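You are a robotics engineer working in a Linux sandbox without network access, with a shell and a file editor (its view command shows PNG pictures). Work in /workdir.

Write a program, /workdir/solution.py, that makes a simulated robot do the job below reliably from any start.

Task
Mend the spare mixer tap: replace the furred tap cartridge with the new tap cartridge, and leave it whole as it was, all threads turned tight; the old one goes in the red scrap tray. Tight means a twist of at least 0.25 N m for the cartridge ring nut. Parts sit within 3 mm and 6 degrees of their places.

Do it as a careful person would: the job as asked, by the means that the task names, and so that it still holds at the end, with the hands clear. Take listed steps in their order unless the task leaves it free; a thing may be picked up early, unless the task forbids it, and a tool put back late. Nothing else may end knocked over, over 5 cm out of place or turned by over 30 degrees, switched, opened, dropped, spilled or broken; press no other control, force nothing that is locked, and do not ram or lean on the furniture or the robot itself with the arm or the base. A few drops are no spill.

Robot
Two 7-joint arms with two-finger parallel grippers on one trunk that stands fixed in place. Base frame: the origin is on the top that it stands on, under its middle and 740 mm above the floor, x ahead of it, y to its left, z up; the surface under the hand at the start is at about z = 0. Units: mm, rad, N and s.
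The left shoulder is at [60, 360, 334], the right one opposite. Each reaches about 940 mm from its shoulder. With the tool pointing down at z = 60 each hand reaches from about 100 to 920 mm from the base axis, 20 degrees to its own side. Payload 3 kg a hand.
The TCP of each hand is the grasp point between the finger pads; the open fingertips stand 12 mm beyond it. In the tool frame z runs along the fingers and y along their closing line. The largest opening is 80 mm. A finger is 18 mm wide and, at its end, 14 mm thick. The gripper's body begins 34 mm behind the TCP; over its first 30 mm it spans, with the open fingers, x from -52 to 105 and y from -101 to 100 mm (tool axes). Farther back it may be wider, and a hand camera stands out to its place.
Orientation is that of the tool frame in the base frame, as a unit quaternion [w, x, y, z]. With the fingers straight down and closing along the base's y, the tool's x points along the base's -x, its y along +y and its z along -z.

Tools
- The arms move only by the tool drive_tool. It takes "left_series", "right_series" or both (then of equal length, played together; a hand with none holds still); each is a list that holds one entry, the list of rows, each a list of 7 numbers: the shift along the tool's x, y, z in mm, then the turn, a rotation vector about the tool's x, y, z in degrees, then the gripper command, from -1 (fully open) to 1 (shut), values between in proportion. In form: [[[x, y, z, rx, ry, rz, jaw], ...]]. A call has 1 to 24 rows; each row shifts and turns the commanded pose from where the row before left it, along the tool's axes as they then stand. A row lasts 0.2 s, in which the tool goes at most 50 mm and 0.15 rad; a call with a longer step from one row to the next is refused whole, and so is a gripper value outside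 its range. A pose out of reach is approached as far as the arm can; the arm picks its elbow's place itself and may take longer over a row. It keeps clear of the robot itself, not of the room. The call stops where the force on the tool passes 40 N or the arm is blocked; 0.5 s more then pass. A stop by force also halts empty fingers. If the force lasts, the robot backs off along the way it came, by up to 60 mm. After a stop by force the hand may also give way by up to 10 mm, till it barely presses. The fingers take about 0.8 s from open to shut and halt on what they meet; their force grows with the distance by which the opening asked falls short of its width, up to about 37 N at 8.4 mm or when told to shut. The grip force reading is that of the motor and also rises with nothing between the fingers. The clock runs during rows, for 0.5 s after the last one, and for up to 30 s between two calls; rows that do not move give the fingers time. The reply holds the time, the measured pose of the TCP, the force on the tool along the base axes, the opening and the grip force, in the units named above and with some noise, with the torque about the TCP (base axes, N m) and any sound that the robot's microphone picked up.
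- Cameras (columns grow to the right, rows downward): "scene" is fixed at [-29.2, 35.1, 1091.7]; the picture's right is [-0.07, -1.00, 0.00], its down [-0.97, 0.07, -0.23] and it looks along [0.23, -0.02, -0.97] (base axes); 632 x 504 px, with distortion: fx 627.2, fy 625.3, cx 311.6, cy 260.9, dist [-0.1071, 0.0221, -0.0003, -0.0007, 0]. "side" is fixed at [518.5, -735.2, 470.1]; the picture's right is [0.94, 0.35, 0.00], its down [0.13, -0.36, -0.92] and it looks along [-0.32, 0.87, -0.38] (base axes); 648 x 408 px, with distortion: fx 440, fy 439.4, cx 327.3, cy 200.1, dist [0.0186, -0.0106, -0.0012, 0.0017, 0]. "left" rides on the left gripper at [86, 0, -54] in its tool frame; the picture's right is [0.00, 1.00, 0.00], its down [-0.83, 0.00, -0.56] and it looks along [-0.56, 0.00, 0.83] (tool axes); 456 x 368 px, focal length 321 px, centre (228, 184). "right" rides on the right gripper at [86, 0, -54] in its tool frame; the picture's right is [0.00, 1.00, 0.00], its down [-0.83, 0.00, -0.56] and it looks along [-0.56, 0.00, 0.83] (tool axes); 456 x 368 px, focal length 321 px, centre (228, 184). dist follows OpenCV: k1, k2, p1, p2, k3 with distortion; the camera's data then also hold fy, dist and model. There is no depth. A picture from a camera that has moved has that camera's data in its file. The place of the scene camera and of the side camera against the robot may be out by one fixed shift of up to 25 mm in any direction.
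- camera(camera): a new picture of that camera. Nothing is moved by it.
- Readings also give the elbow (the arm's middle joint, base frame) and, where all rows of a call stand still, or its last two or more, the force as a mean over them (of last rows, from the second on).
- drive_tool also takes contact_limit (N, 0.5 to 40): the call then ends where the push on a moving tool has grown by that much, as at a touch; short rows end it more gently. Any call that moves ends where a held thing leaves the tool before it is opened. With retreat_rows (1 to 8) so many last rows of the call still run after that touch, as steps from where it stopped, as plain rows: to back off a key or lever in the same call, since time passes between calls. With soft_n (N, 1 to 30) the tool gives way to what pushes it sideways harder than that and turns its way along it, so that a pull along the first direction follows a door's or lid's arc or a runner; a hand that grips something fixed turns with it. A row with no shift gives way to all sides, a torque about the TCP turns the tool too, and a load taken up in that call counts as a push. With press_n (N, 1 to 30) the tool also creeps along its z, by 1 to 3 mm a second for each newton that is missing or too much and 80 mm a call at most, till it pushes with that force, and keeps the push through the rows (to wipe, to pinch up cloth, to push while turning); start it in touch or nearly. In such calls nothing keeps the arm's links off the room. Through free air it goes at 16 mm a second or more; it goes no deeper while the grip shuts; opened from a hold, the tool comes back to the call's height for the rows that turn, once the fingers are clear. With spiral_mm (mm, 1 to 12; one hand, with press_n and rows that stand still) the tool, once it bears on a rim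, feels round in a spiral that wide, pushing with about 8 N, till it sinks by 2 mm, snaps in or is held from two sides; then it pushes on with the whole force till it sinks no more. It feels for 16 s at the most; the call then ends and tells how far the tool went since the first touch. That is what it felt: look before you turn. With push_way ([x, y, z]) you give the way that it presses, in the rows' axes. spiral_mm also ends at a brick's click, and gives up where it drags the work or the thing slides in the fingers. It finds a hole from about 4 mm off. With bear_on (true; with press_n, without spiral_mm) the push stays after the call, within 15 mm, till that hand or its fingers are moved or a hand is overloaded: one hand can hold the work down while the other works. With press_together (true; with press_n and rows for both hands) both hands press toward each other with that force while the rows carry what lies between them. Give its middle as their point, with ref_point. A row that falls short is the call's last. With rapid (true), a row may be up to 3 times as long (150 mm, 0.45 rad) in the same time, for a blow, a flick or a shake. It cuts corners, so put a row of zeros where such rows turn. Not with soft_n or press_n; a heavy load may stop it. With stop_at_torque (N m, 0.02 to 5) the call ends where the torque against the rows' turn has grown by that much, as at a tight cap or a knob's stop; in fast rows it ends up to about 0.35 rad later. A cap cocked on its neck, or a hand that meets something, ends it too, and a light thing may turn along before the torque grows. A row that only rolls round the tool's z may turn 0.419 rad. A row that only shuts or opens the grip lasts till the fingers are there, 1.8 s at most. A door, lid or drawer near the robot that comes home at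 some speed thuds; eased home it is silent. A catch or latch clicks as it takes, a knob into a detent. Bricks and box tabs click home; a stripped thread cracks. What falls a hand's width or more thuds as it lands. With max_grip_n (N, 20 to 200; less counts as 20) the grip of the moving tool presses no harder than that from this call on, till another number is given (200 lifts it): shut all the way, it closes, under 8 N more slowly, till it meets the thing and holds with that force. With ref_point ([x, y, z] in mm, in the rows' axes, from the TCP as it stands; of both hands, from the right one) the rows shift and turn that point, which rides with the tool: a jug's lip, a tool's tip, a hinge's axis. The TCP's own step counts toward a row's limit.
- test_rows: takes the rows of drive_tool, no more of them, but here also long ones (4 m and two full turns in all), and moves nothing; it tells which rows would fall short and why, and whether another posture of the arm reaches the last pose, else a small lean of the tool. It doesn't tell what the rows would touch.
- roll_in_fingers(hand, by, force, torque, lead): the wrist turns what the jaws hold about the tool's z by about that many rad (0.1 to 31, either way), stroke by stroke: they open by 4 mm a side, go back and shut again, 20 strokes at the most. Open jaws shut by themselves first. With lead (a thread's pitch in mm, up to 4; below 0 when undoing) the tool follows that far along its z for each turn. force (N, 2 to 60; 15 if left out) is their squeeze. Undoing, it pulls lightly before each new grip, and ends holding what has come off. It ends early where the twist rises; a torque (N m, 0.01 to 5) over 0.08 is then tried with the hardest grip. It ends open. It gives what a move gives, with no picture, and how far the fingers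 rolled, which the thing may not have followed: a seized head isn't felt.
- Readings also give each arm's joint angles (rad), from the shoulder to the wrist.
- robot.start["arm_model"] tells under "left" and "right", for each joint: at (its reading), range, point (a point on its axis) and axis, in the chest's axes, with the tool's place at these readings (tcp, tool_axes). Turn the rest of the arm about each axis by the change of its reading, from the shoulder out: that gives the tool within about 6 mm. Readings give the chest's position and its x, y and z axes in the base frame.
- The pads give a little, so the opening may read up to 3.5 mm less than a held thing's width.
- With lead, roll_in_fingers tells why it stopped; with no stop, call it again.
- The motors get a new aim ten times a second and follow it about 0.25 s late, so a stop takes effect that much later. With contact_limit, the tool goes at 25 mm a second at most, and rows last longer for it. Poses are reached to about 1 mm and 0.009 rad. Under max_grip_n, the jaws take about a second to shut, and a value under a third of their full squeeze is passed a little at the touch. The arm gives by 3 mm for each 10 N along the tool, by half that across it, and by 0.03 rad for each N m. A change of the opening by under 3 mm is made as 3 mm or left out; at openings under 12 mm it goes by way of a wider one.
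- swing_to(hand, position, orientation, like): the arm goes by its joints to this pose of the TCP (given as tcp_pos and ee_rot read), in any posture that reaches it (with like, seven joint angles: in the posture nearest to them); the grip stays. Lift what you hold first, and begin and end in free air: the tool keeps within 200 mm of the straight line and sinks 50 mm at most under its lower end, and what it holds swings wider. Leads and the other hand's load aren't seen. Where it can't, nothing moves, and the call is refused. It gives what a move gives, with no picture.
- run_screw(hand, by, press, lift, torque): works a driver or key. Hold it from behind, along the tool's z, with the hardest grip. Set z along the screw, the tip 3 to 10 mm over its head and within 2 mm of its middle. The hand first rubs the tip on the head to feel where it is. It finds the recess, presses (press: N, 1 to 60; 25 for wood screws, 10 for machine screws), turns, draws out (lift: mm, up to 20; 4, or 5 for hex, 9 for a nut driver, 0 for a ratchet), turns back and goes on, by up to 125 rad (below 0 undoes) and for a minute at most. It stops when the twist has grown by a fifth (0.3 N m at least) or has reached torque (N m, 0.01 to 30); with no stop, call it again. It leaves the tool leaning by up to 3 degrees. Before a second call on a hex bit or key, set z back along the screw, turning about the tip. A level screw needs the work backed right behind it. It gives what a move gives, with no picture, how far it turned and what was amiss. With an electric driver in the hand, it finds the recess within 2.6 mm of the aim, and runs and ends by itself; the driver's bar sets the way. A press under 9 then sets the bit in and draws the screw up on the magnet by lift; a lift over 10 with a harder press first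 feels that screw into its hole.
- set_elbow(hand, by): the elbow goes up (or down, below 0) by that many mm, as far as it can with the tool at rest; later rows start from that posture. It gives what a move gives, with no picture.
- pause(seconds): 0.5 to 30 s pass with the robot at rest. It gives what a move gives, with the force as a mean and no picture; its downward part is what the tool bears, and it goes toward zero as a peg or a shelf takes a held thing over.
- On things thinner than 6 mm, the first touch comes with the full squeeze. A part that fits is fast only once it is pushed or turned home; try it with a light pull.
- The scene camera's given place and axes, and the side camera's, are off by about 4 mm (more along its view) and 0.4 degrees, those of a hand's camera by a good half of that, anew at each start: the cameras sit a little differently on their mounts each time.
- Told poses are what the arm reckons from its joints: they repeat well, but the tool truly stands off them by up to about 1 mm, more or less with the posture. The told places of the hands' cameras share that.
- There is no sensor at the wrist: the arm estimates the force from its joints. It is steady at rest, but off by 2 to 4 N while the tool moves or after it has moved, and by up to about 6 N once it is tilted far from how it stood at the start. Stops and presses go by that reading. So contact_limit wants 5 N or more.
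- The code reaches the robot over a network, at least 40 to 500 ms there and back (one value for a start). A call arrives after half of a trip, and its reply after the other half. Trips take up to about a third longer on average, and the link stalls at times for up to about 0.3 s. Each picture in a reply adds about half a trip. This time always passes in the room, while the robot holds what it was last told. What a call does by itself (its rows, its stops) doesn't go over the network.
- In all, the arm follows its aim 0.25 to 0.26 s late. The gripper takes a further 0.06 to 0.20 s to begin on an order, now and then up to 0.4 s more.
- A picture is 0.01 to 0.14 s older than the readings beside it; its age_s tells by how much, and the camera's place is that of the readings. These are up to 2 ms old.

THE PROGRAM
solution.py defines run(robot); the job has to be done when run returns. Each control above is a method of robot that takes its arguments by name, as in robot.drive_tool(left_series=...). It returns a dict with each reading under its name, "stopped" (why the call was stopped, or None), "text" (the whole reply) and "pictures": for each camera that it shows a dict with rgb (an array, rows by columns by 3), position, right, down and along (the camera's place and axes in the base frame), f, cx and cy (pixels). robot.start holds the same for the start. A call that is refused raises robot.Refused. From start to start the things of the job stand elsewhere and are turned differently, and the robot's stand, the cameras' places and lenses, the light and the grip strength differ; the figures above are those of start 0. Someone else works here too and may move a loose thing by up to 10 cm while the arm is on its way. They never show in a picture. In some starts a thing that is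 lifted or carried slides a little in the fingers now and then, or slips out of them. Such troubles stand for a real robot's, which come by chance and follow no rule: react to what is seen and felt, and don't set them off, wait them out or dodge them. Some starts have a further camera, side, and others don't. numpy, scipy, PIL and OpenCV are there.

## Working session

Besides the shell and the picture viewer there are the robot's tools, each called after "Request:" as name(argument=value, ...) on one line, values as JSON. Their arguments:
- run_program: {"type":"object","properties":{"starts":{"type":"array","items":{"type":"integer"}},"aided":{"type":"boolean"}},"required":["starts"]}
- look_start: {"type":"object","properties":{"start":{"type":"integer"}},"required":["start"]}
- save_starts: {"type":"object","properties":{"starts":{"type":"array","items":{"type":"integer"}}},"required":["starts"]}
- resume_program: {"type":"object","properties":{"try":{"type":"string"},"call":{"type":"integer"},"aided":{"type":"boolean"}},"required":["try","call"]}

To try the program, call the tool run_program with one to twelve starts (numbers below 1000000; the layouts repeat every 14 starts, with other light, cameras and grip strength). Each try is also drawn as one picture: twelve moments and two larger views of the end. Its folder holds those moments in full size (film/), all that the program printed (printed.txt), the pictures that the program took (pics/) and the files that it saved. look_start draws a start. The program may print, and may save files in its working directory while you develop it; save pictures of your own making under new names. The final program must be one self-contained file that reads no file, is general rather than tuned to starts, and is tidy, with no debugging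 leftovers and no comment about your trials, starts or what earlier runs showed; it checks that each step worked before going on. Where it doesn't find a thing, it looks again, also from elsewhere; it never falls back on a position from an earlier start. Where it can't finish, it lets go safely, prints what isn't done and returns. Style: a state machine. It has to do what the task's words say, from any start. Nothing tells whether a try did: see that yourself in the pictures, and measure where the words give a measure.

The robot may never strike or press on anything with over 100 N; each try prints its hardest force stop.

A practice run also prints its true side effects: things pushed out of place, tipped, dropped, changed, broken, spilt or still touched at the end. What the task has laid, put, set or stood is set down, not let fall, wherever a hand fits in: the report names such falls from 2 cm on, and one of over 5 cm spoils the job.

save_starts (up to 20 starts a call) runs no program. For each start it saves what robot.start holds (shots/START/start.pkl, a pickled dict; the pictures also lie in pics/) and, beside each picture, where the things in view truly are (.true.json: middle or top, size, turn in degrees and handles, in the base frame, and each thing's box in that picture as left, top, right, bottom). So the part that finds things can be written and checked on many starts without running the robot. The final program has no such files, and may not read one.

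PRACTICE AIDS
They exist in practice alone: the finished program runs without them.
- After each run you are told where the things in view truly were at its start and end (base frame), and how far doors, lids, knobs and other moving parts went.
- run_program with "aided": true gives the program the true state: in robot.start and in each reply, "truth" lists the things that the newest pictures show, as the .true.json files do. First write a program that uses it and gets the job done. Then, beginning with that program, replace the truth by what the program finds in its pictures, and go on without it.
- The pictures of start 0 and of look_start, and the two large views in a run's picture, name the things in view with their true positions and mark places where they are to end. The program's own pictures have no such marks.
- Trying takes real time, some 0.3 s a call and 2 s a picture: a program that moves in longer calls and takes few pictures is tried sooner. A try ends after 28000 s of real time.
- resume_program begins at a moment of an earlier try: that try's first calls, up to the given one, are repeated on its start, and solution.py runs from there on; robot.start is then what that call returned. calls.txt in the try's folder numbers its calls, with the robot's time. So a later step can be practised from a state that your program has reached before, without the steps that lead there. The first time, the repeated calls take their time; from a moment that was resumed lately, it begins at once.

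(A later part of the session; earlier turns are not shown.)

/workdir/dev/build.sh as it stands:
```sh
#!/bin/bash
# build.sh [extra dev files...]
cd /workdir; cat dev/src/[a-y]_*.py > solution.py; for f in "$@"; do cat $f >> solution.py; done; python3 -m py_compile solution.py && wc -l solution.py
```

Request:
resume_program(try="059_start109", call=288)

```text
start 109: the program ran to its end; ended at 1331 s after 360 calls; force stops 0; side effects: mixer nut is still touched; picture: runs/060_start109/film.png
truly, at the start (base frame, mm): new tap cartridge middle [280.0, 215.0, 34.0], turned -126.0 degrees; cartridge ring nut middle [354.0, 339.0, 96.0], turned 135.0 degrees; mixer lever middle [377.0, 363.0, 129.0], turned 135.0 degrees; scrap dish top [158.0, 157.0, 4.0], turned -112.0 degrees; leaflet middle [417.0, 32.0, 133.0], turned -151.0 degrees; hobby tool box lid middle [901.0, 287.0, 167.0], turned to -0.0 degrees (shut 0.0, open 105.0)
truly, at the end (base frame, mm): new tap cartridge middle [354.0, 339.0, 95.0], turned -159.0 degrees; cartridge ring nut middle [354.0, 339.0, 100.0], turned 134.0 degrees; mixer lever middle [608.0, 348.0, 16.0], turned 89.0 degrees; furred tap cartridge middle [155.0, 166.0, 38.0], turned 71.0 degrees; scrap dish top [158.0, 157.0, 4.0], turned -112.0 degrees; red scrap tray middle [158.0, 157.0, 13.0], turned -112.0 degrees; leaflet middle [417.0, 32.0, 133.0], turned -151.0 degrees; third socket switch middle [356.0, -434.0, 287.0], turned to -7.0 degrees (shut -7.0, open 7.0); fourth socket switch middle [335.0, -455.0, 287.0], turned to 7.0 degrees (shut -7.0, open 7.0)
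truly, parts that move: hobby tool box lid turns from 0 (shut) to 105 (open) degrees: -0 at the start, -0 to -0 on the way, -0 at the end; third socket switch turns from -7 (shut) to 7 (open) degrees: -7 at the start, -7 to -7 on the way, -7 at the end; fourth socket switch turns from -7 (shut) to 7 (open) degrees: 7 at the start, 7 to 7 on the way, 7 at the end
as now [] grip 42.1 chatter [0.2 0.5 3.1] [354.3, 340.8, 102.2]
gentle [] grip 42.2 chatter [0.2 0.5 1.9] [353.7, 339.5, 101.4]
grip25 [] grip 24.6 chatter [0.1 0.3 0.7] [354.2, 340.2, 101.5]
```

```bash
cd /workdir; dev/build.sh; awk 'length>120' solution.py | wc -l; python3 -m pyflakes solution.py 2>&1 | head; grep -n -i "open(\|pickle\|truth\|dev only\|_p(\|debug\|start [0-9]\|trial\|earlier run" solution.py; grep -n "print(" solution.py; grep -n "pivot\|self.axis" solution.py
```

```text
1951 solution.py
0
python3.13: No module named pyflakes
1127:                print(f"{state.name.lower()}: {trouble}")
1130:                print(f"Giving up: {reason}.")
1244:            print(f"Neither hand can get at what looks like the {part.name}.")
1340:            print(f"The {part.name} does not go on; taking it anew.")
1434:        print("The tap has its new cartridge, and the old one is in the scrap tray.")
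1439:        print("Not done:", "; ".join(["the old cartridge is not in the tray"] * (not self.scrapped) + undone))
1458:        print(f"Looking for the {part.name}.")
95:def pivot(start, end):
1111:        self.axis = None                    # where the ring nut's axis is, as seen and then as felt
1183:        self.measured, self.axis = True, tap.foot
1268:        self.take_up(Lie.standing(self.axis, arm.measured()[2] - NUT.grip))
1913:        self.part, arm, pose = NUT, self.bring_out(self.worker), self.nut_pose(self.axis, yaw)
1931:        pose = raised(self.nut_pose(self.axis, yaw), -1.5 * (yaw < arm.pose[3]))
1935:            self.axis = pivot(start, arm.measured())    # the nut has led the hand round its true axis
```

```bash
cd /workdir; cat dev/src/b_view.py dev/src/c_survey.py; sed -n 1,190p dev/src/d_parts.py
```

```text
# ---------------------------------------------------------------------------------- pictures

TABLE_TINT = np.array([-0.14, 0.0, -0.25])       # log red, green and blue less log green


class View:
    """One picture with the camera that took it."""

    def __init__(self, picture):
        self.rgb = np.ascontiguousarray(picture["rgb"][..., :3])
        self.told_origin = np.array(picture["position"], float)
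        self.told_axes = unit(np.array([picture[k] for k in ("right", "down", "along")], float))
        self.focal = np.array([picture["f"], picture.get("fy", picture["f"])], float)
        self.centre = np.array([picture["cx"], picture["cy"]], float) - 0.5
        self.lens = np.array(picture.get("dist", np.zeros(5)), float)
        self.origin, self.axes = self.told_origin, self.told_axes
        self.kept = np.ones(self.rgb.shape[:2], np.float32)     # 0 where its edges have been wiped out

    def correct(self, mount):
        """Apply the error of the camera's mount: a shift and a turn, in the camera's own axes."""
        self.origin = self.told_origin + mount[:3] @ self.told_axes
        self.axes = Rotation.from_rotvec(np.radians(mount[3:])).as_matrix() @ self.told_axes
        return self

    def project(self, points):
        """The pixels of these points; far outside the picture for those that it cannot show."""
        local = (points - self.origin) @ self.axes.T
        flat = local[..., :2] / np.maximum(local[..., 2:], 1e-3)
        square = np.minimum((flat ** 2).sum(axis=-1, keepdims=True), 2.0)
        return flat * (1 + self.lens[0] * square + self.lens[1] * square ** 2) * self.focal + self.centre

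    def on_level(self, pixels, z):
        """The points at height z that these pixels show."""
        seen = flat = (np.asarray(pixels, float) - self.centre) / self.focal
        for _ in range(5):
            square = (flat ** 2).sum(axis=-1, keepdims=True)
            flat = seen / (1 + self.lens[0] * square + self.lens[1] * square ** 2)
        rays = flat @ self.axes[:2] + self.axes[2]
        return self.origin + rays * (z - self.origin[2]) / np.minimum(rays[..., 2:], -1e-3)

    def sample(self, image, points):
        """The values of an image of this view at these points."""
        pixels = self.project(points)
        return ndimage.map_coordinates(image, [pixels[..., 1], pixels[..., 0]], order=1)

    def from_above(self, image, points):
        """An image of this view, redrawn on a grid of points; zero where it shows nothing."""
        pixels = np.clip(self.project(points), -10, 5000).astype(np.float32)
        return cv2.remap(image.astype(np.float32), pixels, None, cv2.INTER_LINEAR)

    @cached_property
    def logs(self):
        """Log red, green and blue, with the colour cast taken out by the table's known green."""
        logs = np.log(cv2.GaussianBlur(self.rgb.astype(np.float32), (0, 0), 0.7) + 12)
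        tint = logs - logs[..., 1:2]
        green = (tint[..., 0] < -0.02) & (tint[..., 2] < -0.05) & (tint @ [0.65, 0, 0.35] < -0.09)
        if green.mean() > 0.05:
            logs -= np.clip(np.median(tint[green], axis=0) - TABLE_TINT, -0.15, 0.15).astype(np.float32)
        return logs

    @cached_property
    def blue(self):
        r, g, b = cv2.split(self.logs)
        return np.clip(np.minimum((b - g) / 0.2, (b - r - 0.12) / 0.3), 0, 1)

    @cached_property
    def red(self):
        r, g, b = cv2.split(self.logs)
        return (r - g > 0.45) & (g - b < 0.6 * (r - g))

    @cached_property
    def table(self):
        r, g, b = cv2.split(self.logs)
        return (g - 0.65 * r - 0.35 * b > 0.08) & (g > r + 0.01) & (g > b)

    @cached_property
    def edges(self):
        """Each pixel's edge, fine and blurred: its strength times the phasor of twice its direction."""
        image = cv2.GaussianBlur(np.sqrt(self.rgb.astype(np.float32) + 6), (0, 0), 0.8)
        slope = (cv2.Scharr(image, -1, 1, 0) + 1j * cv2.Scharr(image, -1, 0, 1)) / 32
        phasor = (slope ** 2).mean(axis=2)
        strength = np.sqrt(abs(phasor)) + 1e-6
        phasor /= strength * (ndimage.maximum_filter(strength, 5) + 2.5 * np.median(strength) + 0.02)
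        return [ndimage.gaussian_filter(phasor, blur) for blur in (0.0, 1.8)]

    def covered(self, shapes):
        """The pixels that these convex shapes cover, each given by its corners."""
        mask = np.zeros(self.rgb.shape[:2], np.uint8)
        for corners in shapes:
            cv2.fillConvexPoly(mask, cv2.convexHull(np.clip(self.project(corners), -3000, 3000).astype(np.int32)), 1)
        return mask > 0

    def unchanged(self, before):
        """The pixels that look as they did in an earlier view of the same, fixed camera."""
        change = self.logs - before.logs
        return abs(change - np.median(change, axis=(0, 1))).max(axis=2) < 0.25

    def without(self, pixels, points):
        """This view with its edges wiped out at these pixels and round these points."""
        view = copy(self)
        view.kept = (~pixels).astype(np.float32)
        for pixel in np.rint(self.project(points)).astype(int).tolist():
            cv2.circle(view.kept, pixel, 4, 0, -1)
        view.edges = [edges * view.kept for edges in self.edges]
        return view


def blobs(mask):
    """The connected patches of a mask, each as an array of (column, row) pairs."""
    labels, _ = ndimage.label(mask, np.ones((3, 3)))
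    return [np.argwhere(labels[box] == n + 1)[:, ::-1] + [box[1].start, box[0].start]
            for n, box in enumerate(ndimage.find_objects(labels))]


def disc(radius):
    return cv2.getStructuringElement(cv2.MORPH_ELLIPSE, (2 * round(radius) + 1,) * 2)


# ------------------------------------------------------------------------- the table from afar

CELL = 4.0
GRID = np.dstack([*np.meshgrid(np.arange(-100, 900, CELL), np.arange(-850, 850, CELL), indexing="ij"),
                  np.zeros((250, 425))])
PLATE, PLINTH, TRAY = (80, 60), (50, 42), (65, 50)       # half lengths and half widths
TRAY_FLOOR, TRAY_RIM = 4.0, 25.0


def spot_tap(view):
    """The middle of the tap's dark plate with the white plinth on it, or None."""
    points = GRID + 10 * UP
    table = view.from_above(view.table, points)
    grey = view.from_above(~view.table & ~view.red, points)
    light = view.from_above(view.logs.mean(axis=2), points)
    x, y = np.meshgrid(*[np.arange(-32, 33) * CELL] * 2, indexing="ij")
    best = np.zeros(table.shape)
    for angle in range(0, 180, 10):
        cos, sin, _ = level(angle)

        def box(half, margin):
            return (abs(x * cos + y * sin) < half[0] + margin) & (abs(y * cos - x * sin) < half[1] + margin)

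        def mean(image, area):
            return cv2.filter2D(image, -1, (area / area.sum()).astype(np.float32))

        contrast = mean(light, box(PLINTH, -3) & ~box(PLINTH, -14)) - mean(light, box(PLATE, -3) & ~box(PLINTH, 4))
        score = mean(grey, box(PLATE, -3)) ** 3 * mean(table, box(PLATE, 18) & ~box(PLATE, 6))
        best = np.maximum(best, score * np.clip(contrast / 0.3, 0, 1))
    return GRID[np.unravel_index(best.argmax(), best.shape)] if best.max() > 0.3 else None


def spot_tray(view):
    """The tray's middle and the way its long side runs, or None."""
    points = GRID + 0.8 * TRAY_RIM * UP
    table = view.from_above(view.table, points) > 0.5
    found = []
    for cells in blobs(view.from_above(view.red, points) > 0.5):
        outline = GRID[cells[:, 1], cells[:, 0], :2].astype(np.float32)
        middle, size, angle = cv2.minAreaRect(outline)
        patch = np.zeros(table.shape, np.uint8)
        cv2.fillConvexPoly(patch, cv2.convexHull(cells.astype(np.int32)), 1)
        border = cv2.dilate(patch, disc(4)) > cv2.dilate(patch, disc(2))
        misfit = abs(max(size) - 2 * TRAY[0]) + abs(min(size) - 2 * TRAY[1])
        if min(size) > 40 and max(size) < 175 and table[border].mean() > 0.4:
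            found.append((misfit, point(middle, 0), angle + 90 * (size[1] > size[0])))
    return min(found, key=lambda item: item[0])[1:] if found else None


def spot_tray_floor(view, near):
    """A place that surely lies well inside the tray, even if only a piece of the tray shows; or None."""
    distance = apart(GRID, near)
    patches = blobs((view.from_above(view.red, GRID + 0.7 * TRAY_RIM * UP) > 0.5) & (distance < 200))
    if not patches:
        return None
    hull = cv2.convexHull(np.vstack([cells for cells in patches if len(cells) > max(map(len, patches)) / 5]))
    depth = CELL * ndimage.distance_transform_edt(cv2.fillConvexPoly(np.zeros(distance.shape, np.uint8), hull, 1))
    best = np.unravel_index((np.minimum(depth, 48) - distance / 8).argmax(), depth.shape)
    return GRID[best] if depth[best] > 36 else None


def spot_blue(view):
    """Where the blue body of the new cartridge shows, or None."""
    points = GRID + 22 * UP
    blue, table = view.from_above(view.blue, points), view.from_above(view.table, points)
    around = cv2.filter2D(table, -1, disc(12) / disc(12).sum())
    amount = cv2.filter2D(blue, -1, disc(6).astype(np.float32)) * CELL ** 2
    off_mast = apart(GRID, np.zeros(2)) > 85
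    score = cv2.GaussianBlur(amount * around * off_mast, (0, 0), 2)
    return GRID[np.unravel_index(score.argmax(), score.shape)] if score.max() > 70 else None


def spot_loose(view, known, near, span):
    """Places within the span where something small shows that is neither table nor known, the likeliest first."""
    points, plain = GRID + 15 * UP, view.table | view.red | known
    table, other = view.from_above(plain, points), view.from_above(~plain, points)
    ring = disc(16) - np.pad(disc(10), 6)
    inner, around, shown = (cv2.filter2D(image, -1, area / area.sum())
                            for image, area in ((other, disc(4)), (table, ring), (table + other, ring)))
    distance = apart(GRID, near)
    score = cv2.GaussianBlur(inner * around / np.maximum(shown, 0.3), (0, 0), 1.2)
    peaks = (score == ndimage.maximum_filter(score, 9)) & (score > 0.25) & (distance < span)
    return GRID[peaks][np.argsort((distance / span / 3 - score)[peaks])]


# ------------------------------------------------------------------------------------ shapes

CHANCE = 0.15           # the share of its edges that a thing may seem to show where it is not
MOUNT_ERROR = np.array([2.0, 2.0, 2.0, 0.2, 0.2, 0.2])


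class Lie:
    """How a thing lies: the middle of its foot, and its axes (front, side, own up) as columns."""

    def __init__(self, foot, axes=np.eye(3)):
        self.foot, self.axes = np.array(foot, float), axes

    @classmethod
    def standing(cls, place, z=0.0, heading=0.0):
        return cls(point(place, z), np.stack([level(heading), level(heading + 90), UP], axis=1))

    @property
    def heading(self):
        return bearing(self.axes[:, 1]) - 90

    @property
    def tilt(self):
        return np.degrees(np.arccos(np.clip(self.axes[2, 2], -1, 1)))

    def at(self, points):
        return self.foot + np.asarray(points, float) @ self.axes.T

    @classmethod
    def of_tool(cls, pose):
        return cls(pose[:3], tool_axes(pose))

    def local(self, points):
        return (points - self.foot) @ self.axes

    def out_of(self, frame):
        """This lie, given within that frame, as it is outside of it."""
        return Lie(frame.at(self.foot), frame.axes @ self.axes)

    def within(self, frame):
        return Lie(frame.local(self.foot), frame.axes.T @ self.axes)

    def nudged(self, change):
        """Turned about the origin by the last three numbers, and shifted by the first three."""
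        return self.out_of(Lie(change[:3], Rotation.from_rotvec(change[3:], degrees=True).as_matrix()))


class Solid:
    """A profile of (radius, height) corners, swept round an upright axis or round a rectangle."""

    SPACING = 3.0

    def __init__(self, profile, half=(0.0, 0.0), ahead=0.0, slope=0.0):
        self.half, self.ahead, self.slope, self.base = np.array(half, float), ahead, slope, 0.0
        profile = np.array(profile, float)
        self.mask = np.zeros((600, 200), np.uint8)
        cv2.fillPoly(self.mask, [np.rint(4 * profile).astype(np.int32)], 1)
        self.mask = cv2.erode(self.mask, disc(2))

        arc = max(int(profile[:, 0].max() / 2.2), 5)
        track = []              # place, outward direction, turn and straight length of each piece of the sweep
        for quarter, corner in enumerate([(1, 1), (-1, 1), (-1, -1), (1, -1)]):
            corner, side = point(self.half * corner, 0), 2 * half[quarter % 2]
            track += [(corner, 90 * (quarter + (n + 0.5) / arc), 90 / arc, 0) for n in range(arc)]
            pieces = int(np.ceil(side / (1.5 * self.SPACING)))
            track += [(corner + side * (n + 0.5) / pieces * level(90 * quarter + 180), 90 * quarter + 90, 0,
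                       side / pieces) for n in range(pieces)]
        runs = np.diff(profile, axis=0)
        normals = unit(runs[:, ::-1] * [1, -1])
        edges = []              # place, run, the normals on either side, and whether it is a crease
        for place, angle, turn, straight in track:
            def swept(flat, aside=0.0):
                return flat[0] * level(angle + aside) + flat[1] * UP

            for corner, before, after in zip(profile[1:], normals, normals[1:]):
                run = (straight + corner[0] * np.radians(turn)) * level(angle + 90)
                edges.append((place + swept(corner), run, swept(before), swept(after), before @ after < 0.75))
            for corner, run, normal in zip(profile, runs, normals) if turn else ():
                pieces = int(np.ceil(np.linalg.norm(run) / self.SPACING)) * (normal[0] > 0.2)
                edges += [(place + swept(corner + run * (n + 0.5) / pieces), swept(run) / pieces,
                           swept(normal, -turn / 2), swept(normal, turn / 2), False) for n in range(pieces)]
        self.places, self.runs, self.before, self.after, self.crease = map(np.array, zip(*edges))
        for vectors in (self.places, self.runs):
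            vectors[:, 2] += slope * vectors[:, 0]
        self.places[:, 0] += ahead

    def lifted(self, height):
        solid = copy(self)
        solid.places, solid.base = self.places + height * UP, height
        return solid

    def holds(self, points):
        x, y, z = points[..., 0] - self.ahead, points[..., 1], points[..., 2] - self.base
        radius = np.hypot(np.maximum(abs(x) - self.half[0], 0), np.maximum(abs(y) - self.half[1], 0))
        cells = np.rint(4 * np.array([z - self.slope * x, radius])).astype(int)
        return self.mask[np.clip(cells[0], 0, 599), np.clip(cells[1], 0, 199)] & (cells[0] > 1)


class Outline:
    """The edges that a thing made of these solids shows in a view, when it lies so."""

    def __init__(self, solids, lie, view):
        eye, places, runs = lie.local(view.origin), [], []
        for solid in solids:
            before, after = (np.array([solid.before, solid.after]) * (eye - solid.places)).sum(axis=2) > 0
            shown = (before != after) | (solid.crease & before)
            places.append(solid.places[shown])
            runs.append(solid.runs[shown])
        places, runs = np.vstack(places), np.vstack(runs)
        rays = places + np.geomspace(1, 140, 32)[:, None, None] * unit(eye - places)
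        pixels = view.project(lie.at(places))
        shown = ~np.any([solid.holds(rays) for solid in solids], axis=(0, 1))
        shown &= ((pixels > 2) & (pixels < np.array(view.rgb.shape[1::-1]) - 3)).all(axis=1)
        run = (view.project(lie.at(places + runs)) - pixels)[shown] @ [1, 1j] + 1e-9
        spots = pixels[shown] @ [1, 1j]
        gaps = (spots[:, None] - spots) * abs(run) / run
        crowd = ((abs(gaps.real) <= abs(run) / 2) & (abs(gaps.imag) < 2)).sum(axis=1)
        self.view, self.places = view, places[shown]
        self.lengths, self.across = abs(run) / crowd, -np.conj(run) / run

    def found(self, points, blurred=False):
        """How well the picture shows each piece of edge, if the pieces are at these points."""
        return (self.view.sample(self.view.edges[blurred], points) * self.across).real

    def match(self, points, blurred=False):
        return self.found(points, blurred) @ self.lengths

    def gain(self, lie):
        """The pixels of edge that the picture shows, beyond what it would by chance."""
        return self.match(lie.at(self.places)) - CHANCE * self.lengths.sum()

    def share(self, lie):
        """The share of the edges that the picture shows, among those of the direction that does worst."""
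        weights = self.lengths * (1 + (self.across * np.exp(0.25j * np.pi * np.arange(8))[:, None]).real) ** 2
        points = lie.at(self.places)
        return (weights @ self.found(points) / (weights @ self.view.sample(self.view.kept, points) + 20)).min()


class Fit(NamedTuple):
    """A lie, the pixels of edge that speak for it, and the share of its edges in the view that shows it worst."""
    lie: Lie
    gain: float
    share: float


def best_of(fits):
    return max(fits, key=lambda found: found.gain * max(found.share, 0.01))


def polish(values, outlines_at, cost):
    """Minimise a cost on the blurred edges and then on the fine ones, with the outlines renewed in between."""
    for blurred in (True, False, False):
        outlines = outlines_at(values)
        values = optimize.minimize(cost, values, (outlines, blurred), method="L-BFGS-B",
                                   options={"eps": 0.02, "maxiter": 25}).x
    return values, outlines


def fit(solids, lie, views, leeway, frame=None):
    """Bring the lie into line with the pictures, within the leeway for its shift and turn along the frame's axes."""
    frame, leeway = frame or Lie(lie.at(solids[0].places.mean(axis=0))), np.array(leeway, float)
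    start, free = lie.within(frame), leeway > 0

    def moved(values):
        change = np.zeros(6)
        change[free] = values
        return start.nudged(change).out_of(frame)

    def cost(values, outlines, blurred):
        lie = moved(values)
        return 3 * ((values / leeway[free]) ** 2).sum() - sum(o.match(lie.at(o.places), blurred) for o in outlines)

    values, outlines = polish(np.zeros(free.sum()), lambda x: [Outline(solids, moved(x), view) for view in views], cost)
    lie = moved(values)
    gain = sum(outline.gain(lie) for outline in outlines) - 3 * ((values / leeway[free]) ** 2).sum()
    return Fit(lie, gain, min(outline.share(lie) for outline in outlines))


def search(solids, lies, view, span, leeway):
    """Try each of these lies at level shifts within the span; fit the likeliest, and return the best fit."""
    steps = np.linspace(-span, span, int(span / 1.25) + 1)
    shifts = np.array([(x, y, 0) for x, y in product(steps, steps)])
    likely = []
    for lie in lies:
        outline = Outline(solids, lie, view)
        gains = outline.match(lie.at(outline.places) + shifts[:, None], True) - CHANCE / 2 * outline.lengths.sum()
        likely.append((gains.max(), Lie(lie.foot + shifts[gains.argmax()], lie.axes)))
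    likely.sort(key=lambda item: -item[0])
    return best_of(fit(solids, lie, [view], leeway) for _, lie in likely[:6])
```

Request:
run_program(starts=[114,115,116,117,118,119,120,121,122,123,124,125], aided=false)

```text
start 114: the program ran to its end; ended at 658 s after 384 calls; force stops 0; side effects: none; picture: runs/061_start114/film.png
truly, at the start (base frame, mm): new tap cartridge middle [336.0, 303.0, 34.0], turned -82.0 degrees; cartridge ring nut middle [210.0, 290.0, 96.0], turned 180.0 degrees; mixer lever middle [210.0, 324.0, 129.0], turned 180.0 degrees; scrap dish top [205.0, -210.0, 4.0], turned -90.0 degrees; leaflet middle [547.0, 103.0, 133.0], turned -82.0 degrees; hobby tool box lid middle [634.0, 640.0, 167.0], turned to -0.0 degrees (shut 0.0, open 105.0); third socket switch middle [758.0, -255.0, 287.0], turned to -7.0 degrees (shut -7.0, open 7.0)
truly, at the end (base frame, mm): new tap cartridge middle [211.0, 290.0, 95.0], turned -171.0 degrees; cartridge ring nut middle [210.0, 290.0, 96.0], turned -137.0 degrees; mixer lever middle [210.0, 324.0, 129.0], turned -180.0 degrees; furred tap cartridge middle [200.0, -217.0, 38.0], turned 108.0 degrees; scrap dish top [205.0, -210.0, 4.0], turned -90.0 degrees; fourth socket switch middle [758.0, -285.0, 287.0], turned to 7.0 degrees (shut -7.0, open 7.0); third socket switch middle [758.0, -255.0, 287.0], turned to -7.0 degrees (shut -7.0, open 7.0)
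truly, parts that move: hobby tool box lid turns from 0 (shut) to 105 (open) degrees: -0 at the start, -0 to -0 on the way, -0 at the end; third socket switch turns from -7 (shut) to 7 (open) degrees: -7 at the start, -7 to -7 on the way, -7 at the end; fourth socket switch turns from -7 (shut) to 7 (open) degrees: 7 at the start, 7 to 7 on the way, 7 at the end
The tap has its new cartridge, and the old one is in the scrap tray.

start 115: the program ran to its end; ended at 645 s after 393 calls; force stops 0; side effects: none; picture: runs/061_start115/film.png
truly, at the start (base frame, mm): new tap cartridge middle [148.0, 132.0, 34.0], turned -26.0 degrees; cartridge ring nut middle [210.0, 290.0, 96.0], turned 180.0 degrees; mixer lever middle [210.0, 324.0, 129.0], turned 180.0 degrees; scrap dish top [205.0, -210.0, 4.0], turned -90.0 degrees; leaflet middle [515.0, 194.0, 133.0], turned -78.0 degrees; hobby tool box lid middle [634.0, 640.0, 167.0], turned to -0.0 degrees (shut 0.0, open 105.0); hobby tool box middle [635.0, 640.0, 62.0], turned -90.0 degrees
truly, at the end (base frame, mm): new tap cartridge middle [211.0, 290.0, 95.0], turned 22.0 degrees; cartridge ring nut middle [210.0, 290.0, 96.0], turned -139.0 degrees; mixer lever middle [209.0, 324.0, 129.0], turned -179.0 degrees; furred tap cartridge middle [197.0, -214.0, 38.0], turned 129.0 degrees; scrap dish top [205.0, -210.0, 4.0], turned -90.0 degrees; fourth socket switch middle [758.0, -285.0, 287.0], turned to 7.0 degrees (shut -7.0, open 7.0); third socket switch middle [758.0, -255.0, 287.0], turned to -7.0 degrees (shut -7.0, open 7.0)
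truly, parts that move: hobby tool box lid turns from 0 (shut) to 105 (open) degrees: -0 at the start, -0 to -0 on the way, -0 at the end; fourth socket switch turns from -7 (shut) to 7 (open) degrees: 7 at the start, 7 to 7 on the way, 7 at the end; third socket switch turns from -7 (shut) to 7 (open) degrees: -7 at the start, -7 to -7 on the way, -7 at the end
The tap has its new cartridge, and the old one is in the scrap tray.

start 116: the program ran to its end; ended at 596 s after 388 calls; force stops 0; side effects: none; picture: runs/061_start116/film.png
truly, at the start (base frame, mm): new tap cartridge middle [216.0, 175.0, 34.0], turned -125.0 degrees; cartridge ring nut middle [210.0, 290.0, 96.0], turned 180.0 degrees; mixer lever middle [210.0, 324.0, 129.0], turned 180.0 degrees; scrap dish top [205.0, -210.0, 4.0], turned -90.0 degrees; leaflet middle [576.0, 159.0, 133.0], turned -79.0 degrees; hobby tool box lid middle [634.0, 640.0, 167.0], turned to -0.0 degrees (shut 0.0, open 105.0); third socket switch middle [758.0, -255.0, 287.0], turned to -7.0 degrees (shut -7.0, open 7.0); hobby tool box middle [635.0, 640.0, 62.0], turned -90.0 degrees; fourth socket switch middle [758.0, -285.0, 287.0], turned to 7.0 degrees (shut -7.0, open 7.0)
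truly, at the end (base frame, mm): new tap cartridge middle [210.0, 290.0, 95.0], turned -79.0 degrees; cartridge ring nut middle [210.0, 290.0, 96.0], turned -138.0 degrees; mixer lever middle [210.0, 324.0, 129.0], turned -180.0 degrees; furred tap cartridge middle [201.0, -207.0, 38.0], turned 105.0 degrees; scrap dish top [205.0, -210.0, 4.0], turned -90.0 degrees; fourth socket switch middle [758.0, -285.0, 287.0], turned to 7.0 degrees (shut -7.0, open 7.0); third socket switch middle [758.0, -255.0, 287.0], turned to -7.0 degrees (shut -7.0, open 7.0)
truly, parts that move: hobby tool box lid turns from 0 (shut) to 105 (open) degrees: -0 at the start, -0 to -0 on the way, -0 at the end; third socket switch turns from -7 (shut) to 7 (open) degrees: -7 at the start, -7 to -7 on the way, -7 at the end; fourth socket switch turns from -7 (shut) to 7 (open) degrees: 7 at the start, 7 to 7 on the way, 7 at the end
The tap has its new cartridge, and the old one is in the scrap tray.

start 117: the program ran to its end; ended at 566 s after 342 calls; force stops 0; side effects: none; picture: runs/061_start117/film.png
truly, at the start (base frame, mm): new tap cartridge middle [128.0, 31.0, 34.0], turned 96.0 degrees; cartridge ring nut middle [260.0, 240.0, 96.0], turned 180.0 degrees; mixer lever middle [260.0, 274.0, 129.0], turned 180.0 degrees; scrap dish top [255.0, -260.0, 4.0], turned -90.0 degrees; hobby tool box lid middle [684.0, 590.0, 167.0], turned to -0.0 degrees (shut 0.0, open 105.0); leaflet middle [632.0, 127.0, 133.0], turned -105.0 degrees; hobby tool box middle [685.0, 590.0, 62.0], turned -90.0 degrees
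truly, at the end (base frame, mm): new tap cartridge middle [260.0, 240.0, 95.0], turned 143.0 degrees; cartridge ring nut middle [260.0, 240.0, 96.0], turned -57.0 degrees; mixer lever middle [261.0, 274.0, 130.0], turned 179.0 degrees; furred tap cartridge middle [252.0, -260.0, 38.0], turned 133.0 degrees; scrap dish top [255.0, -260.0, 4.0], turned -90.0 degrees; fourth socket switch middle [808.0, -335.0, 287.0], turned to 7.0 degrees (shut -7.0, open 7.0); third socket switch middle [808.0, -305.0, 287.0], turned to -7.0 degrees (shut -7.0, open 7.0)
truly, parts that move: hobby tool box lid turns from 0 (shut) to 105 (open) degrees: -0 at the start, -0 to -0 on the way, -0 at the end; third socket switch turns from -7 (shut) to 7 (open) degrees: -7 at the start, -7 to -7 on the way, -7 at the end; fourth socket switch turns from -7 (shut) to 7 (open) degrees: 7 at the start, 7 to 7 on the way, 7 at the end
The tap has its new cartridge, and the old one is in the scrap tray.

start 118: the program ran to its end; ended at 666 s after 421 calls; force stops 0; side effects: none; picture: runs/061_start118/film.png
truly, at the start (base frame, mm): new tap cartridge middle [193.0, -54.0, 34.0], turned -52.0 degrees; cartridge ring nut middle [260.0, 140.0, 96.0], turned -180.0 degrees; mixer lever middle [260.0, 174.0, 129.0], turned -180.0 degrees; scrap dish top [255.0, -360.0, 4.0], turned -90.0 degrees; hobby tool box lid middle [684.0, 490.0, 167.0], turned to -0.0 degrees (shut 0.0, open 105.0); third socket switch middle [809.0, -405.0, 287.0], turned to -7.0 degrees (shut -7.0, open 7.0); fourth socket switch middle [809.0, -435.0, 287.0], turned to 7.0 degrees (shut -7.0, open 7.0); leaflet middle [564.0, 37.0, 133.0], turned -98.0 degrees; hobby tool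 box middle [685.0, 490.0, 62.0], turned -90.0 degrees
truly, at the end (base frame, mm): new tap cartridge middle [260.0, 141.0, 95.0], turned -91.0 degrees; cartridge ring nut middle [260.0, 140.0, 96.0], turned -97.0 degrees; mixer lever middle [260.0, 174.0, 129.0], turned 180.0 degrees; furred tap cartridge middle [243.0, -349.0, 38.0], turned 114.0 degrees; scrap dish top [255.0, -360.0, 4.0], turned -90.0 degrees; fourth socket switch middle [809.0, -435.0, 287.0], turned to 7.0 degrees (shut -7.0, open 7.0); third socket switch middle [809.0, -405.0, 287.0], turned to -7.0 degrees (shut -7.0, open 7.0)
truly, parts that move: hobby tool box lid turns from 0 (shut) to 105 (open) degrees: -0 at the start, -0 to -0 on the way, -0 at the end; third socket switch turns from -7 (shut) to 7 (open) degrees: -7 at the start, -7 to -7 on the way, -7 at the end; fourth socket switch turns from -7 (shut) to 7 (open) degrees: 7 at the start, 7 to 7 on the way, 7 at the end
mount: the part has slipped
Looking for the new cartridge.
Looking for the new cartridge.
park: the part has slipped
Looking for the new cartridge.
Looking for the new cartridge.
The tap has its new cartridge, and the old one is in the scrap tray.

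start 119: the program ran to its end; ended at 606 s after 310 calls; force stops 0; side effects: none; picture: runs/061_start119/film.png
truly, at the start (base frame, mm): new tap cartridge middle [103.0, 79.0, 34.0], turned 28.0 degrees; cartridge ring nut middle [260.0, 140.0, 96.0], turned 180.0 degrees; mixer lever middle [260.0, 174.0, 129.0], turned 180.0 degrees; scrap dish top [255.0, -360.0, 4.0], turned -90.0 degrees; leaflet middle [553.0, -48.0, 133.0], turned -87.0 degrees; hobby tool box lid middle [684.0, 490.0, 167.0], turned to -0.0 degrees (shut 0.0, open 105.0); third socket switch middle [808.0, -405.0, 287.0], turned to -7.0 degrees (shut -7.0, open 7.0); fourth socket switch middle [808.0, -435.0, 287.0], turned to 7.0 degrees (shut -7.0, open 7.0); hobby tool box middle [685.0, 490.0, 62.0], turned -90.0 degrees
truly, at the end (base frame, mm): new tap cartridge middle [260.0, 140.0, 95.0], turned 86.0 degrees; cartridge ring nut middle [260.0, 140.0, 96.0], turned -63.0 degrees; mixer lever middle [260.0, 174.0, 130.0], turned 180.0 degrees; furred tap cartridge middle [245.0, -357.0, 38.0], turned 102.0 degrees; scrap dish top [255.0, -360.0, 4.0], turned -90.0 degrees; fourth socket switch middle [808.0, -435.0, 287.0], turned to 7.0 degrees (shut -7.0, open 7.0); third socket switch middle [808.0, -405.0, 287.0], turned to -7.0 degrees (shut -7.0, open 7.0)
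truly, parts that move: hobby tool box lid turns from 0 (shut) to 105 (open) degrees: -0 at the start, -0 to -0 on the way, -0 at the end; third socket switch turns from -7 (shut) to 7 (open) degrees: -7 at the start, -7 to -7 on the way, -7 at the end; fourth socket switch turns from -7 (shut) to 7 (open) degrees: 7 at the start, 7 to 7 on the way, 7 at the end
The tap has its new cartridge, and the old one is in the scrap tray.

start 120: the program ran to its end; ended at 558 s after 306 calls; force stops 0; side effects: none; picture: runs/061_start120/film.png
truly, at the start (base frame, mm): new tap cartridge middle [138.0, 120.0, 34.0], turned 155.0 degrees; cartridge ring nut middle [260.0, 240.0, 96.0], turned -180.0 degrees; mixer lever middle [260.0, 274.0, 129.0], turned -180.0 degrees; scrap dish top [255.0, -260.0, 4.0], turned -90.0 degrees; leaflet middle [560.0, 53.0, 133.0], turned -83.0 degrees; hobby tool box lid middle [684.0, 590.0, 167.0], turned to -0.0 degrees (shut 0.0, open 105.0); hobby tool box middle [685.0, 590.0, 62.0], turned -90.0 degrees
truly, at the end (base frame, mm): new tap cartridge middle [260.0, 240.0, 95.0], turned 156.0 degrees; cartridge ring nut middle [260.0, 240.0, 96.0], turned -71.0 degrees; mixer lever middle [259.0, 274.0, 129.0], turned -178.0 degrees; furred tap cartridge middle [246.0, -259.0, 38.0], turned 124.0 degrees; scrap dish top [255.0, -260.0, 4.0], turned -90.0 degrees; fourth socket switch middle [809.0, -335.0, 287.0], turned to 7.0 degrees (shut -7.0, open 7.0)
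truly, parts that move: hobby tool box lid turns from 0 (shut) to 105 (open) degrees: -0 at the start, -0 to -0 on the way, -0 at the end; third socket switch turns from -7 (shut) to 7 (open) degrees: -7 at the start, -7 to -7 on the way, -7 at the end; fourth socket switch turns from -7 (shut) to 7 (open) degrees: 7 at the start, 7 to 7 on the way, 7 at the end
The tap has its new cartridge, and the old one is in the scrap tray.

start 121: the program ran to its end; ended at 508 s after 308 calls; force stops 0; side effects: none; picture: runs/061_start121/film.png
truly, at the start (base frame, mm): new tap cartridge middle [385.0, 228.0, 34.0], turned -133.0 degrees; cartridge ring nut middle [260.0, 140.0, 96.0], turned 180.0 degrees; mixer lever middle [260.0, 174.0, 129.0], turned 180.0 degrees; scrap dish top [185.0, -42.0, 4.0], turned -96.0 degrees; leaflet middle [619.0, 41.0, 133.0], turned -107.0 degrees; hobby tool box lid middle [684.0, 490.0, 167.0], turned to -0.0 degrees (shut 0.0, open 105.0)
truly, at the end (base frame, mm): new tap cartridge middle [261.0, 140.0, 95.0], turned 123.0 degrees; cartridge ring nut middle [260.0, 140.0, 96.0], turned -57.0 degrees; mixer lever middle [260.0, 174.0, 129.0], turned 180.0 degrees; furred tap cartridge middle [190.0, -43.0, 38.0], turned -128.0 degrees; scrap dish top [185.0, -42.0, 4.0], turned -96.0 degrees; fourth socket switch middle [808.0, -435.0, 287.0], turned to 7.0 degrees (shut -7.0, open 7.0); third socket switch middle [808.0, -405.0, 287.0], turned to -7.0 degrees (shut -7.0, open 7.0)
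truly, parts that move: hobby tool box lid turns from 0 (shut) to 105 (open) degrees: -0 at the start, -0 to -0 on the way, -0 at the end; fourth socket switch turns from -7 (shut) to 7 (open) degrees: 7 at the start, 7 to 7 on the way, 7 at the end; third socket switch turns from -7 (shut) to 7 (open) degrees: -7 at the start, -7 to -7 on the way, -7 at the end
The tap has its new cartridge, and the old one is in the scrap tray.

start 122: the program ran to its end; ended at 653 s after 328 calls; force stops 0; side effects: none; picture: runs/061_start122/film.png
truly, at the start (base frame, mm): new tap cartridge middle [190.0, 71.0, 34.0], turned 102.0 degrees; cartridge ring nut middle [260.0, 240.0, 96.0], turned 180.0 degrees; mixer lever middle [260.0, 274.0, 129.0], turned 180.0 degrees; scrap dish top [255.0, -260.0, 4.0], turned -90.0 degrees; leaflet middle [551.0, 40.0, 133.0], turned -93.0 degrees; hobby tool box lid middle [684.0, 590.0, 167.0], turned to -0.0 degrees (shut 0.0, open 105.0); third socket switch middle [808.0, -305.0, 287.0], turned to -7.0 degrees (shut -7.0, open 7.0); fourth socket switch middle [808.0, -335.0, 287.0], turned to 7.0 degrees (shut -7.0, open 7.0)
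truly, at the end (base frame, mm): new tap cartridge middle [260.0, 239.0, 95.0], turned 157.0 degrees; cartridge ring nut middle [260.0, 240.0, 96.0], turned -59.0 degrees; mixer lever middle [260.0, 274.0, 129.0], turned -180.0 degrees; furred tap cartridge middle [252.0, -264.0, 38.0], turned 131.0 degrees; scrap dish top [255.0, -260.0, 4.0], turned -90.0 degrees; fourth socket switch middle [808.0, -335.0, 287.0], turned to 7.0 degrees (shut -7.0, open 7.0); third socket switch middle [808.0, -305.0, 287.0], turned to -7.0 degrees (shut -7.0, open 7.0)
truly, parts that move: hobby tool box lid turns from 0 (shut) to 105 (open) degrees: -0 at the start, -0 to -0 on the way, -0 at the end; third socket switch turns from -7 (shut) to 7 (open) degrees: -7 at the start, -7 to -7 on the way, -7 at the end; fourth socket switch turns from -7 (shut) to 7 (open) degrees: 7 at the start, 7 to 7 on the way, 7 at the end
Looking for the new cartridge.
The tap has its new cartridge, and the old one is in the scrap tray.

start 123: the program ran to its end; ended at 547 s after 326 calls; force stops 1, the hardest at 50 N; side effects: none; picture: runs/061_start123/film.png
truly, at the start (base frame, mm): new tap cartridge middle [280.0, 215.0, 34.0], turned -126.0 degrees; cartridge ring nut middle [354.0, 339.0, 96.0], turned 135.0 degrees; mixer lever middle [377.0, 363.0, 129.0], turned 135.0 degrees; scrap dish top [158.0, 157.0, 4.0], turned -112.0 degrees; leaflet middle [417.0, 32.0, 133.0], turned -151.0 degrees
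truly, at the end (base frame, mm): new tap cartridge middle [354.0, 340.0, 95.0], turned -80.0 degrees; cartridge ring nut middle [354.0, 339.0, 96.0], turned -127.0 degrees; mixer lever middle [378.0, 364.0, 129.0], turned 135.0 degrees; furred tap cartridge middle [157.0, 163.0, 38.0], turned 76.0 degrees; scrap dish top [158.0, 157.0, 4.0], turned -112.0 degrees; third socket switch middle [356.0, -434.0, 287.0], turned to -7.0 degrees (shut -7.0, open 7.0); fourth socket switch middle [335.0, -455.0, 287.0], turned to 7.0 degrees (shut -7.0, open 7.0); leaflet middle [417.0, 32.0, 133.0], turned -151.0 degrees
truly, parts that move: third socket switch turns from -7 (shut) to 7 (open) degrees: -7 at the start, -7 to -7 on the way, -7 at the end; fourth socket switch turns from -7 (shut) to 7 (open) degrees: 7 at the start, 7 to 7 on the way, 7 at the end; hobby tool box lid turns from 0 (shut) to 105 (open) degrees: -0 at the start, -0 to -0 on the way, -0 at the end
tighten: the left arm was stopped: stopped in row 1 (left hand): the force on the tool passed its limit at 50 N (the readings are from after the stop); the commanded pose is now the measured one
The tap has its new cartridge, and the old one is in the scrap tray.

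start 124: the program ran to its end; ended at 652 s after 382 calls; force stops 0; side effects: none; picture: runs/061_start124/film.png
truly, at the start (base frame, mm): new tap cartridge middle [206.0, 60.0, 34.0], turned -70.0 degrees; cartridge ring nut middle [210.0, 290.0, 96.0], turned 180.0 degrees; mixer lever middle [210.0, 324.0, 129.0], turned 180.0 degrees; scrap dish top [205.0, -210.0, 4.0], turned -90.0 degrees; hobby tool box lid middle [634.0, 640.0, 167.0], turned to -0.0 degrees (shut 0.0, open 105.0); third socket switch middle [758.0, -255.0, 287.0], turned to -7.0 degrees (shut -7.0, open 7.0); fourth socket switch middle [758.0, -285.0, 287.0], turned to 7.0 degrees (shut -7.0, open 7.0); leaflet middle [552.0, 187.0, 133.0], turned -91.0 degrees; hobby tool box middle [635.0, 640.0, 62.0], turned -90.0 degrees
truly, at the end (base frame, mm): new tap cartridge middle [209.0, 290.0, 95.0], turned -25.0 degrees; cartridge ring nut middle [210.0, 290.0, 96.0], turned -139.0 degrees; mixer lever middle [210.0, 324.0, 129.0], turned -180.0 degrees; furred tap cartridge middle [200.0, -220.0, 38.0], turned 104.0 degrees; scrap dish top [205.0, -210.0, 4.0], turned -90.0 degrees; fourth socket switch middle [758.0, -285.0, 287.0], turned to 7.0 degrees (shut -7.0, open 7.0); third socket switch middle [758.0, -255.0, 287.0], turned to -7.0 degrees (shut -7.0, open 7.0)
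truly, parts that move: hobby tool box lid turns from 0 (shut) to 105 (open) degrees: -0 at the start, -0 to -0 on the way, -0 at the end; third socket switch turns from -7 (shut) to 7 (open) degrees: -7 at the start, -7 to -7 on the way, -7 at the end; fourth socket switch turns from -7 (shut) to 7 (open) degrees: 7 at the start, 7 to 7 on the way, 7 at the end
The tap has its new cartridge, and the old one is in the scrap tray.

start 125: the program ran to its end; ended at 564 s after 314 calls; force stops 0; side effects: none; picture: runs/061_start125/film.png
truly, at the start (base frame, mm): new tap cartridge middle [131.0, 57.0, 34.0], turned -92.0 degrees; cartridge ring nut middle [210.0, 240.0, 96.0], turned 180.0 degrees; mixer lever middle [210.0, 274.0, 129.0], turned 180.0 degrees; scrap dish top [205.0, -260.0, 4.0], turned -90.0 degrees; hobby tool box lid middle [634.0, 590.0, 167.0], turned to -0.0 degrees (shut 0.0, open 105.0); leaflet middle [552.0, 52.0, 133.0], turned -94.0 degrees; hobby tool box middle [635.0, 590.0, 62.0], turned -90.0 degrees
truly, at the end (base frame, mm): new tap cartridge middle [210.0, 240.0, 95.0], turned 169.0 degrees; cartridge ring nut middle [210.0, 240.0, 97.0], turned -153.0 degrees; mixer lever middle [210.0, 274.0, 129.0], turned -179.0 degrees; furred tap cartridge middle [192.0, -267.0, 38.0], turned 112.0 degrees; scrap dish top [205.0, -260.0, 4.0], turned -90.0 degrees; fourth socket switch middle [758.0, -335.0, 287.0], turned to 7.0 degrees (shut -7.0, open 7.0)
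truly, parts that move: hobby tool box lid turns from 0 (shut) to 105 (open) degrees: -0 at the start, -0 to -0 on the way, -0 at the end; fourth socket switch turns from -7 (shut) to 7 (open) degrees: 7 at the start, 7 to 7 on the way, 7 at the end
The tap has its new cartridge, and the old one is in the scrap tray.
```

```bash
cd /workdir; cmp solution.py runs/061_start123/solution.py && echo same; ls runs/061_start123; grep -n -i "stop" runs/061_start123/calls.txt | head; sed -n 225,275p runs/061_start123/calls.txt | tr '\n' ';'
```

```text
same
calls.txt
film
film.png
pics
printed.txt
solution.py
225 357.2 s drive_tool;226 358.6 s drive_tool;227 360.6 s drive_tool;228 363.2 s drive_tool;229 366.1 s drive_tool;230 367.1 s drive_tool;231 368.5 s drive_tool;232 370.6 s drive_tool;233 373.1 s drive_tool;234 376.1 s drive_tool;235 377.0 s drive_tool;236 378.4 s drive_tool;237 380.4 s drive_tool;238 382.7 s drive_tool;239 385.7 s drive_tool;240 386.6 s drive_tool;241 388.0 s drive_tool;242 390.0 s drive_tool;243 392.4 s drive_tool;244 395.3 s drive_tool;245 396.3 s drive_tool;246 397.6 s drive_tool;247 399.6 s drive_tool;248 402.0 s drive_tool;249 405.0 s drive_tool;250 406.0 s drive_tool;251 407.5 s drive_tool;252 409.4 s drive_tool;253 412.0 s drive_tool;254 415.0 s drive_tool;255 415.9 s drive_tool;256 417.3 s drive_tool;257 419.3 s drive_tool;258 421.9 s drive_tool;259 424.9 s drive_tool;260 425.9 s drive_tool;261 427.4 s drive_tool;262 428.8 s drive_tool;263 430.1 s drive_tool;264 431.8 s drive_tool;265 434.1 s drive_tool;266 435.5 s drive_tool;267 436.6 s set_elbow;268 436.8 s test_rows;269 440.8 s drive_tool;270 442.3 s set_elbow;271 446.1 s drive_tool;272 447.2 s drive_tool;273 449.9 s drive_tool;274 451.8 s drive_tool;275 452.8 s drive_tool;
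```

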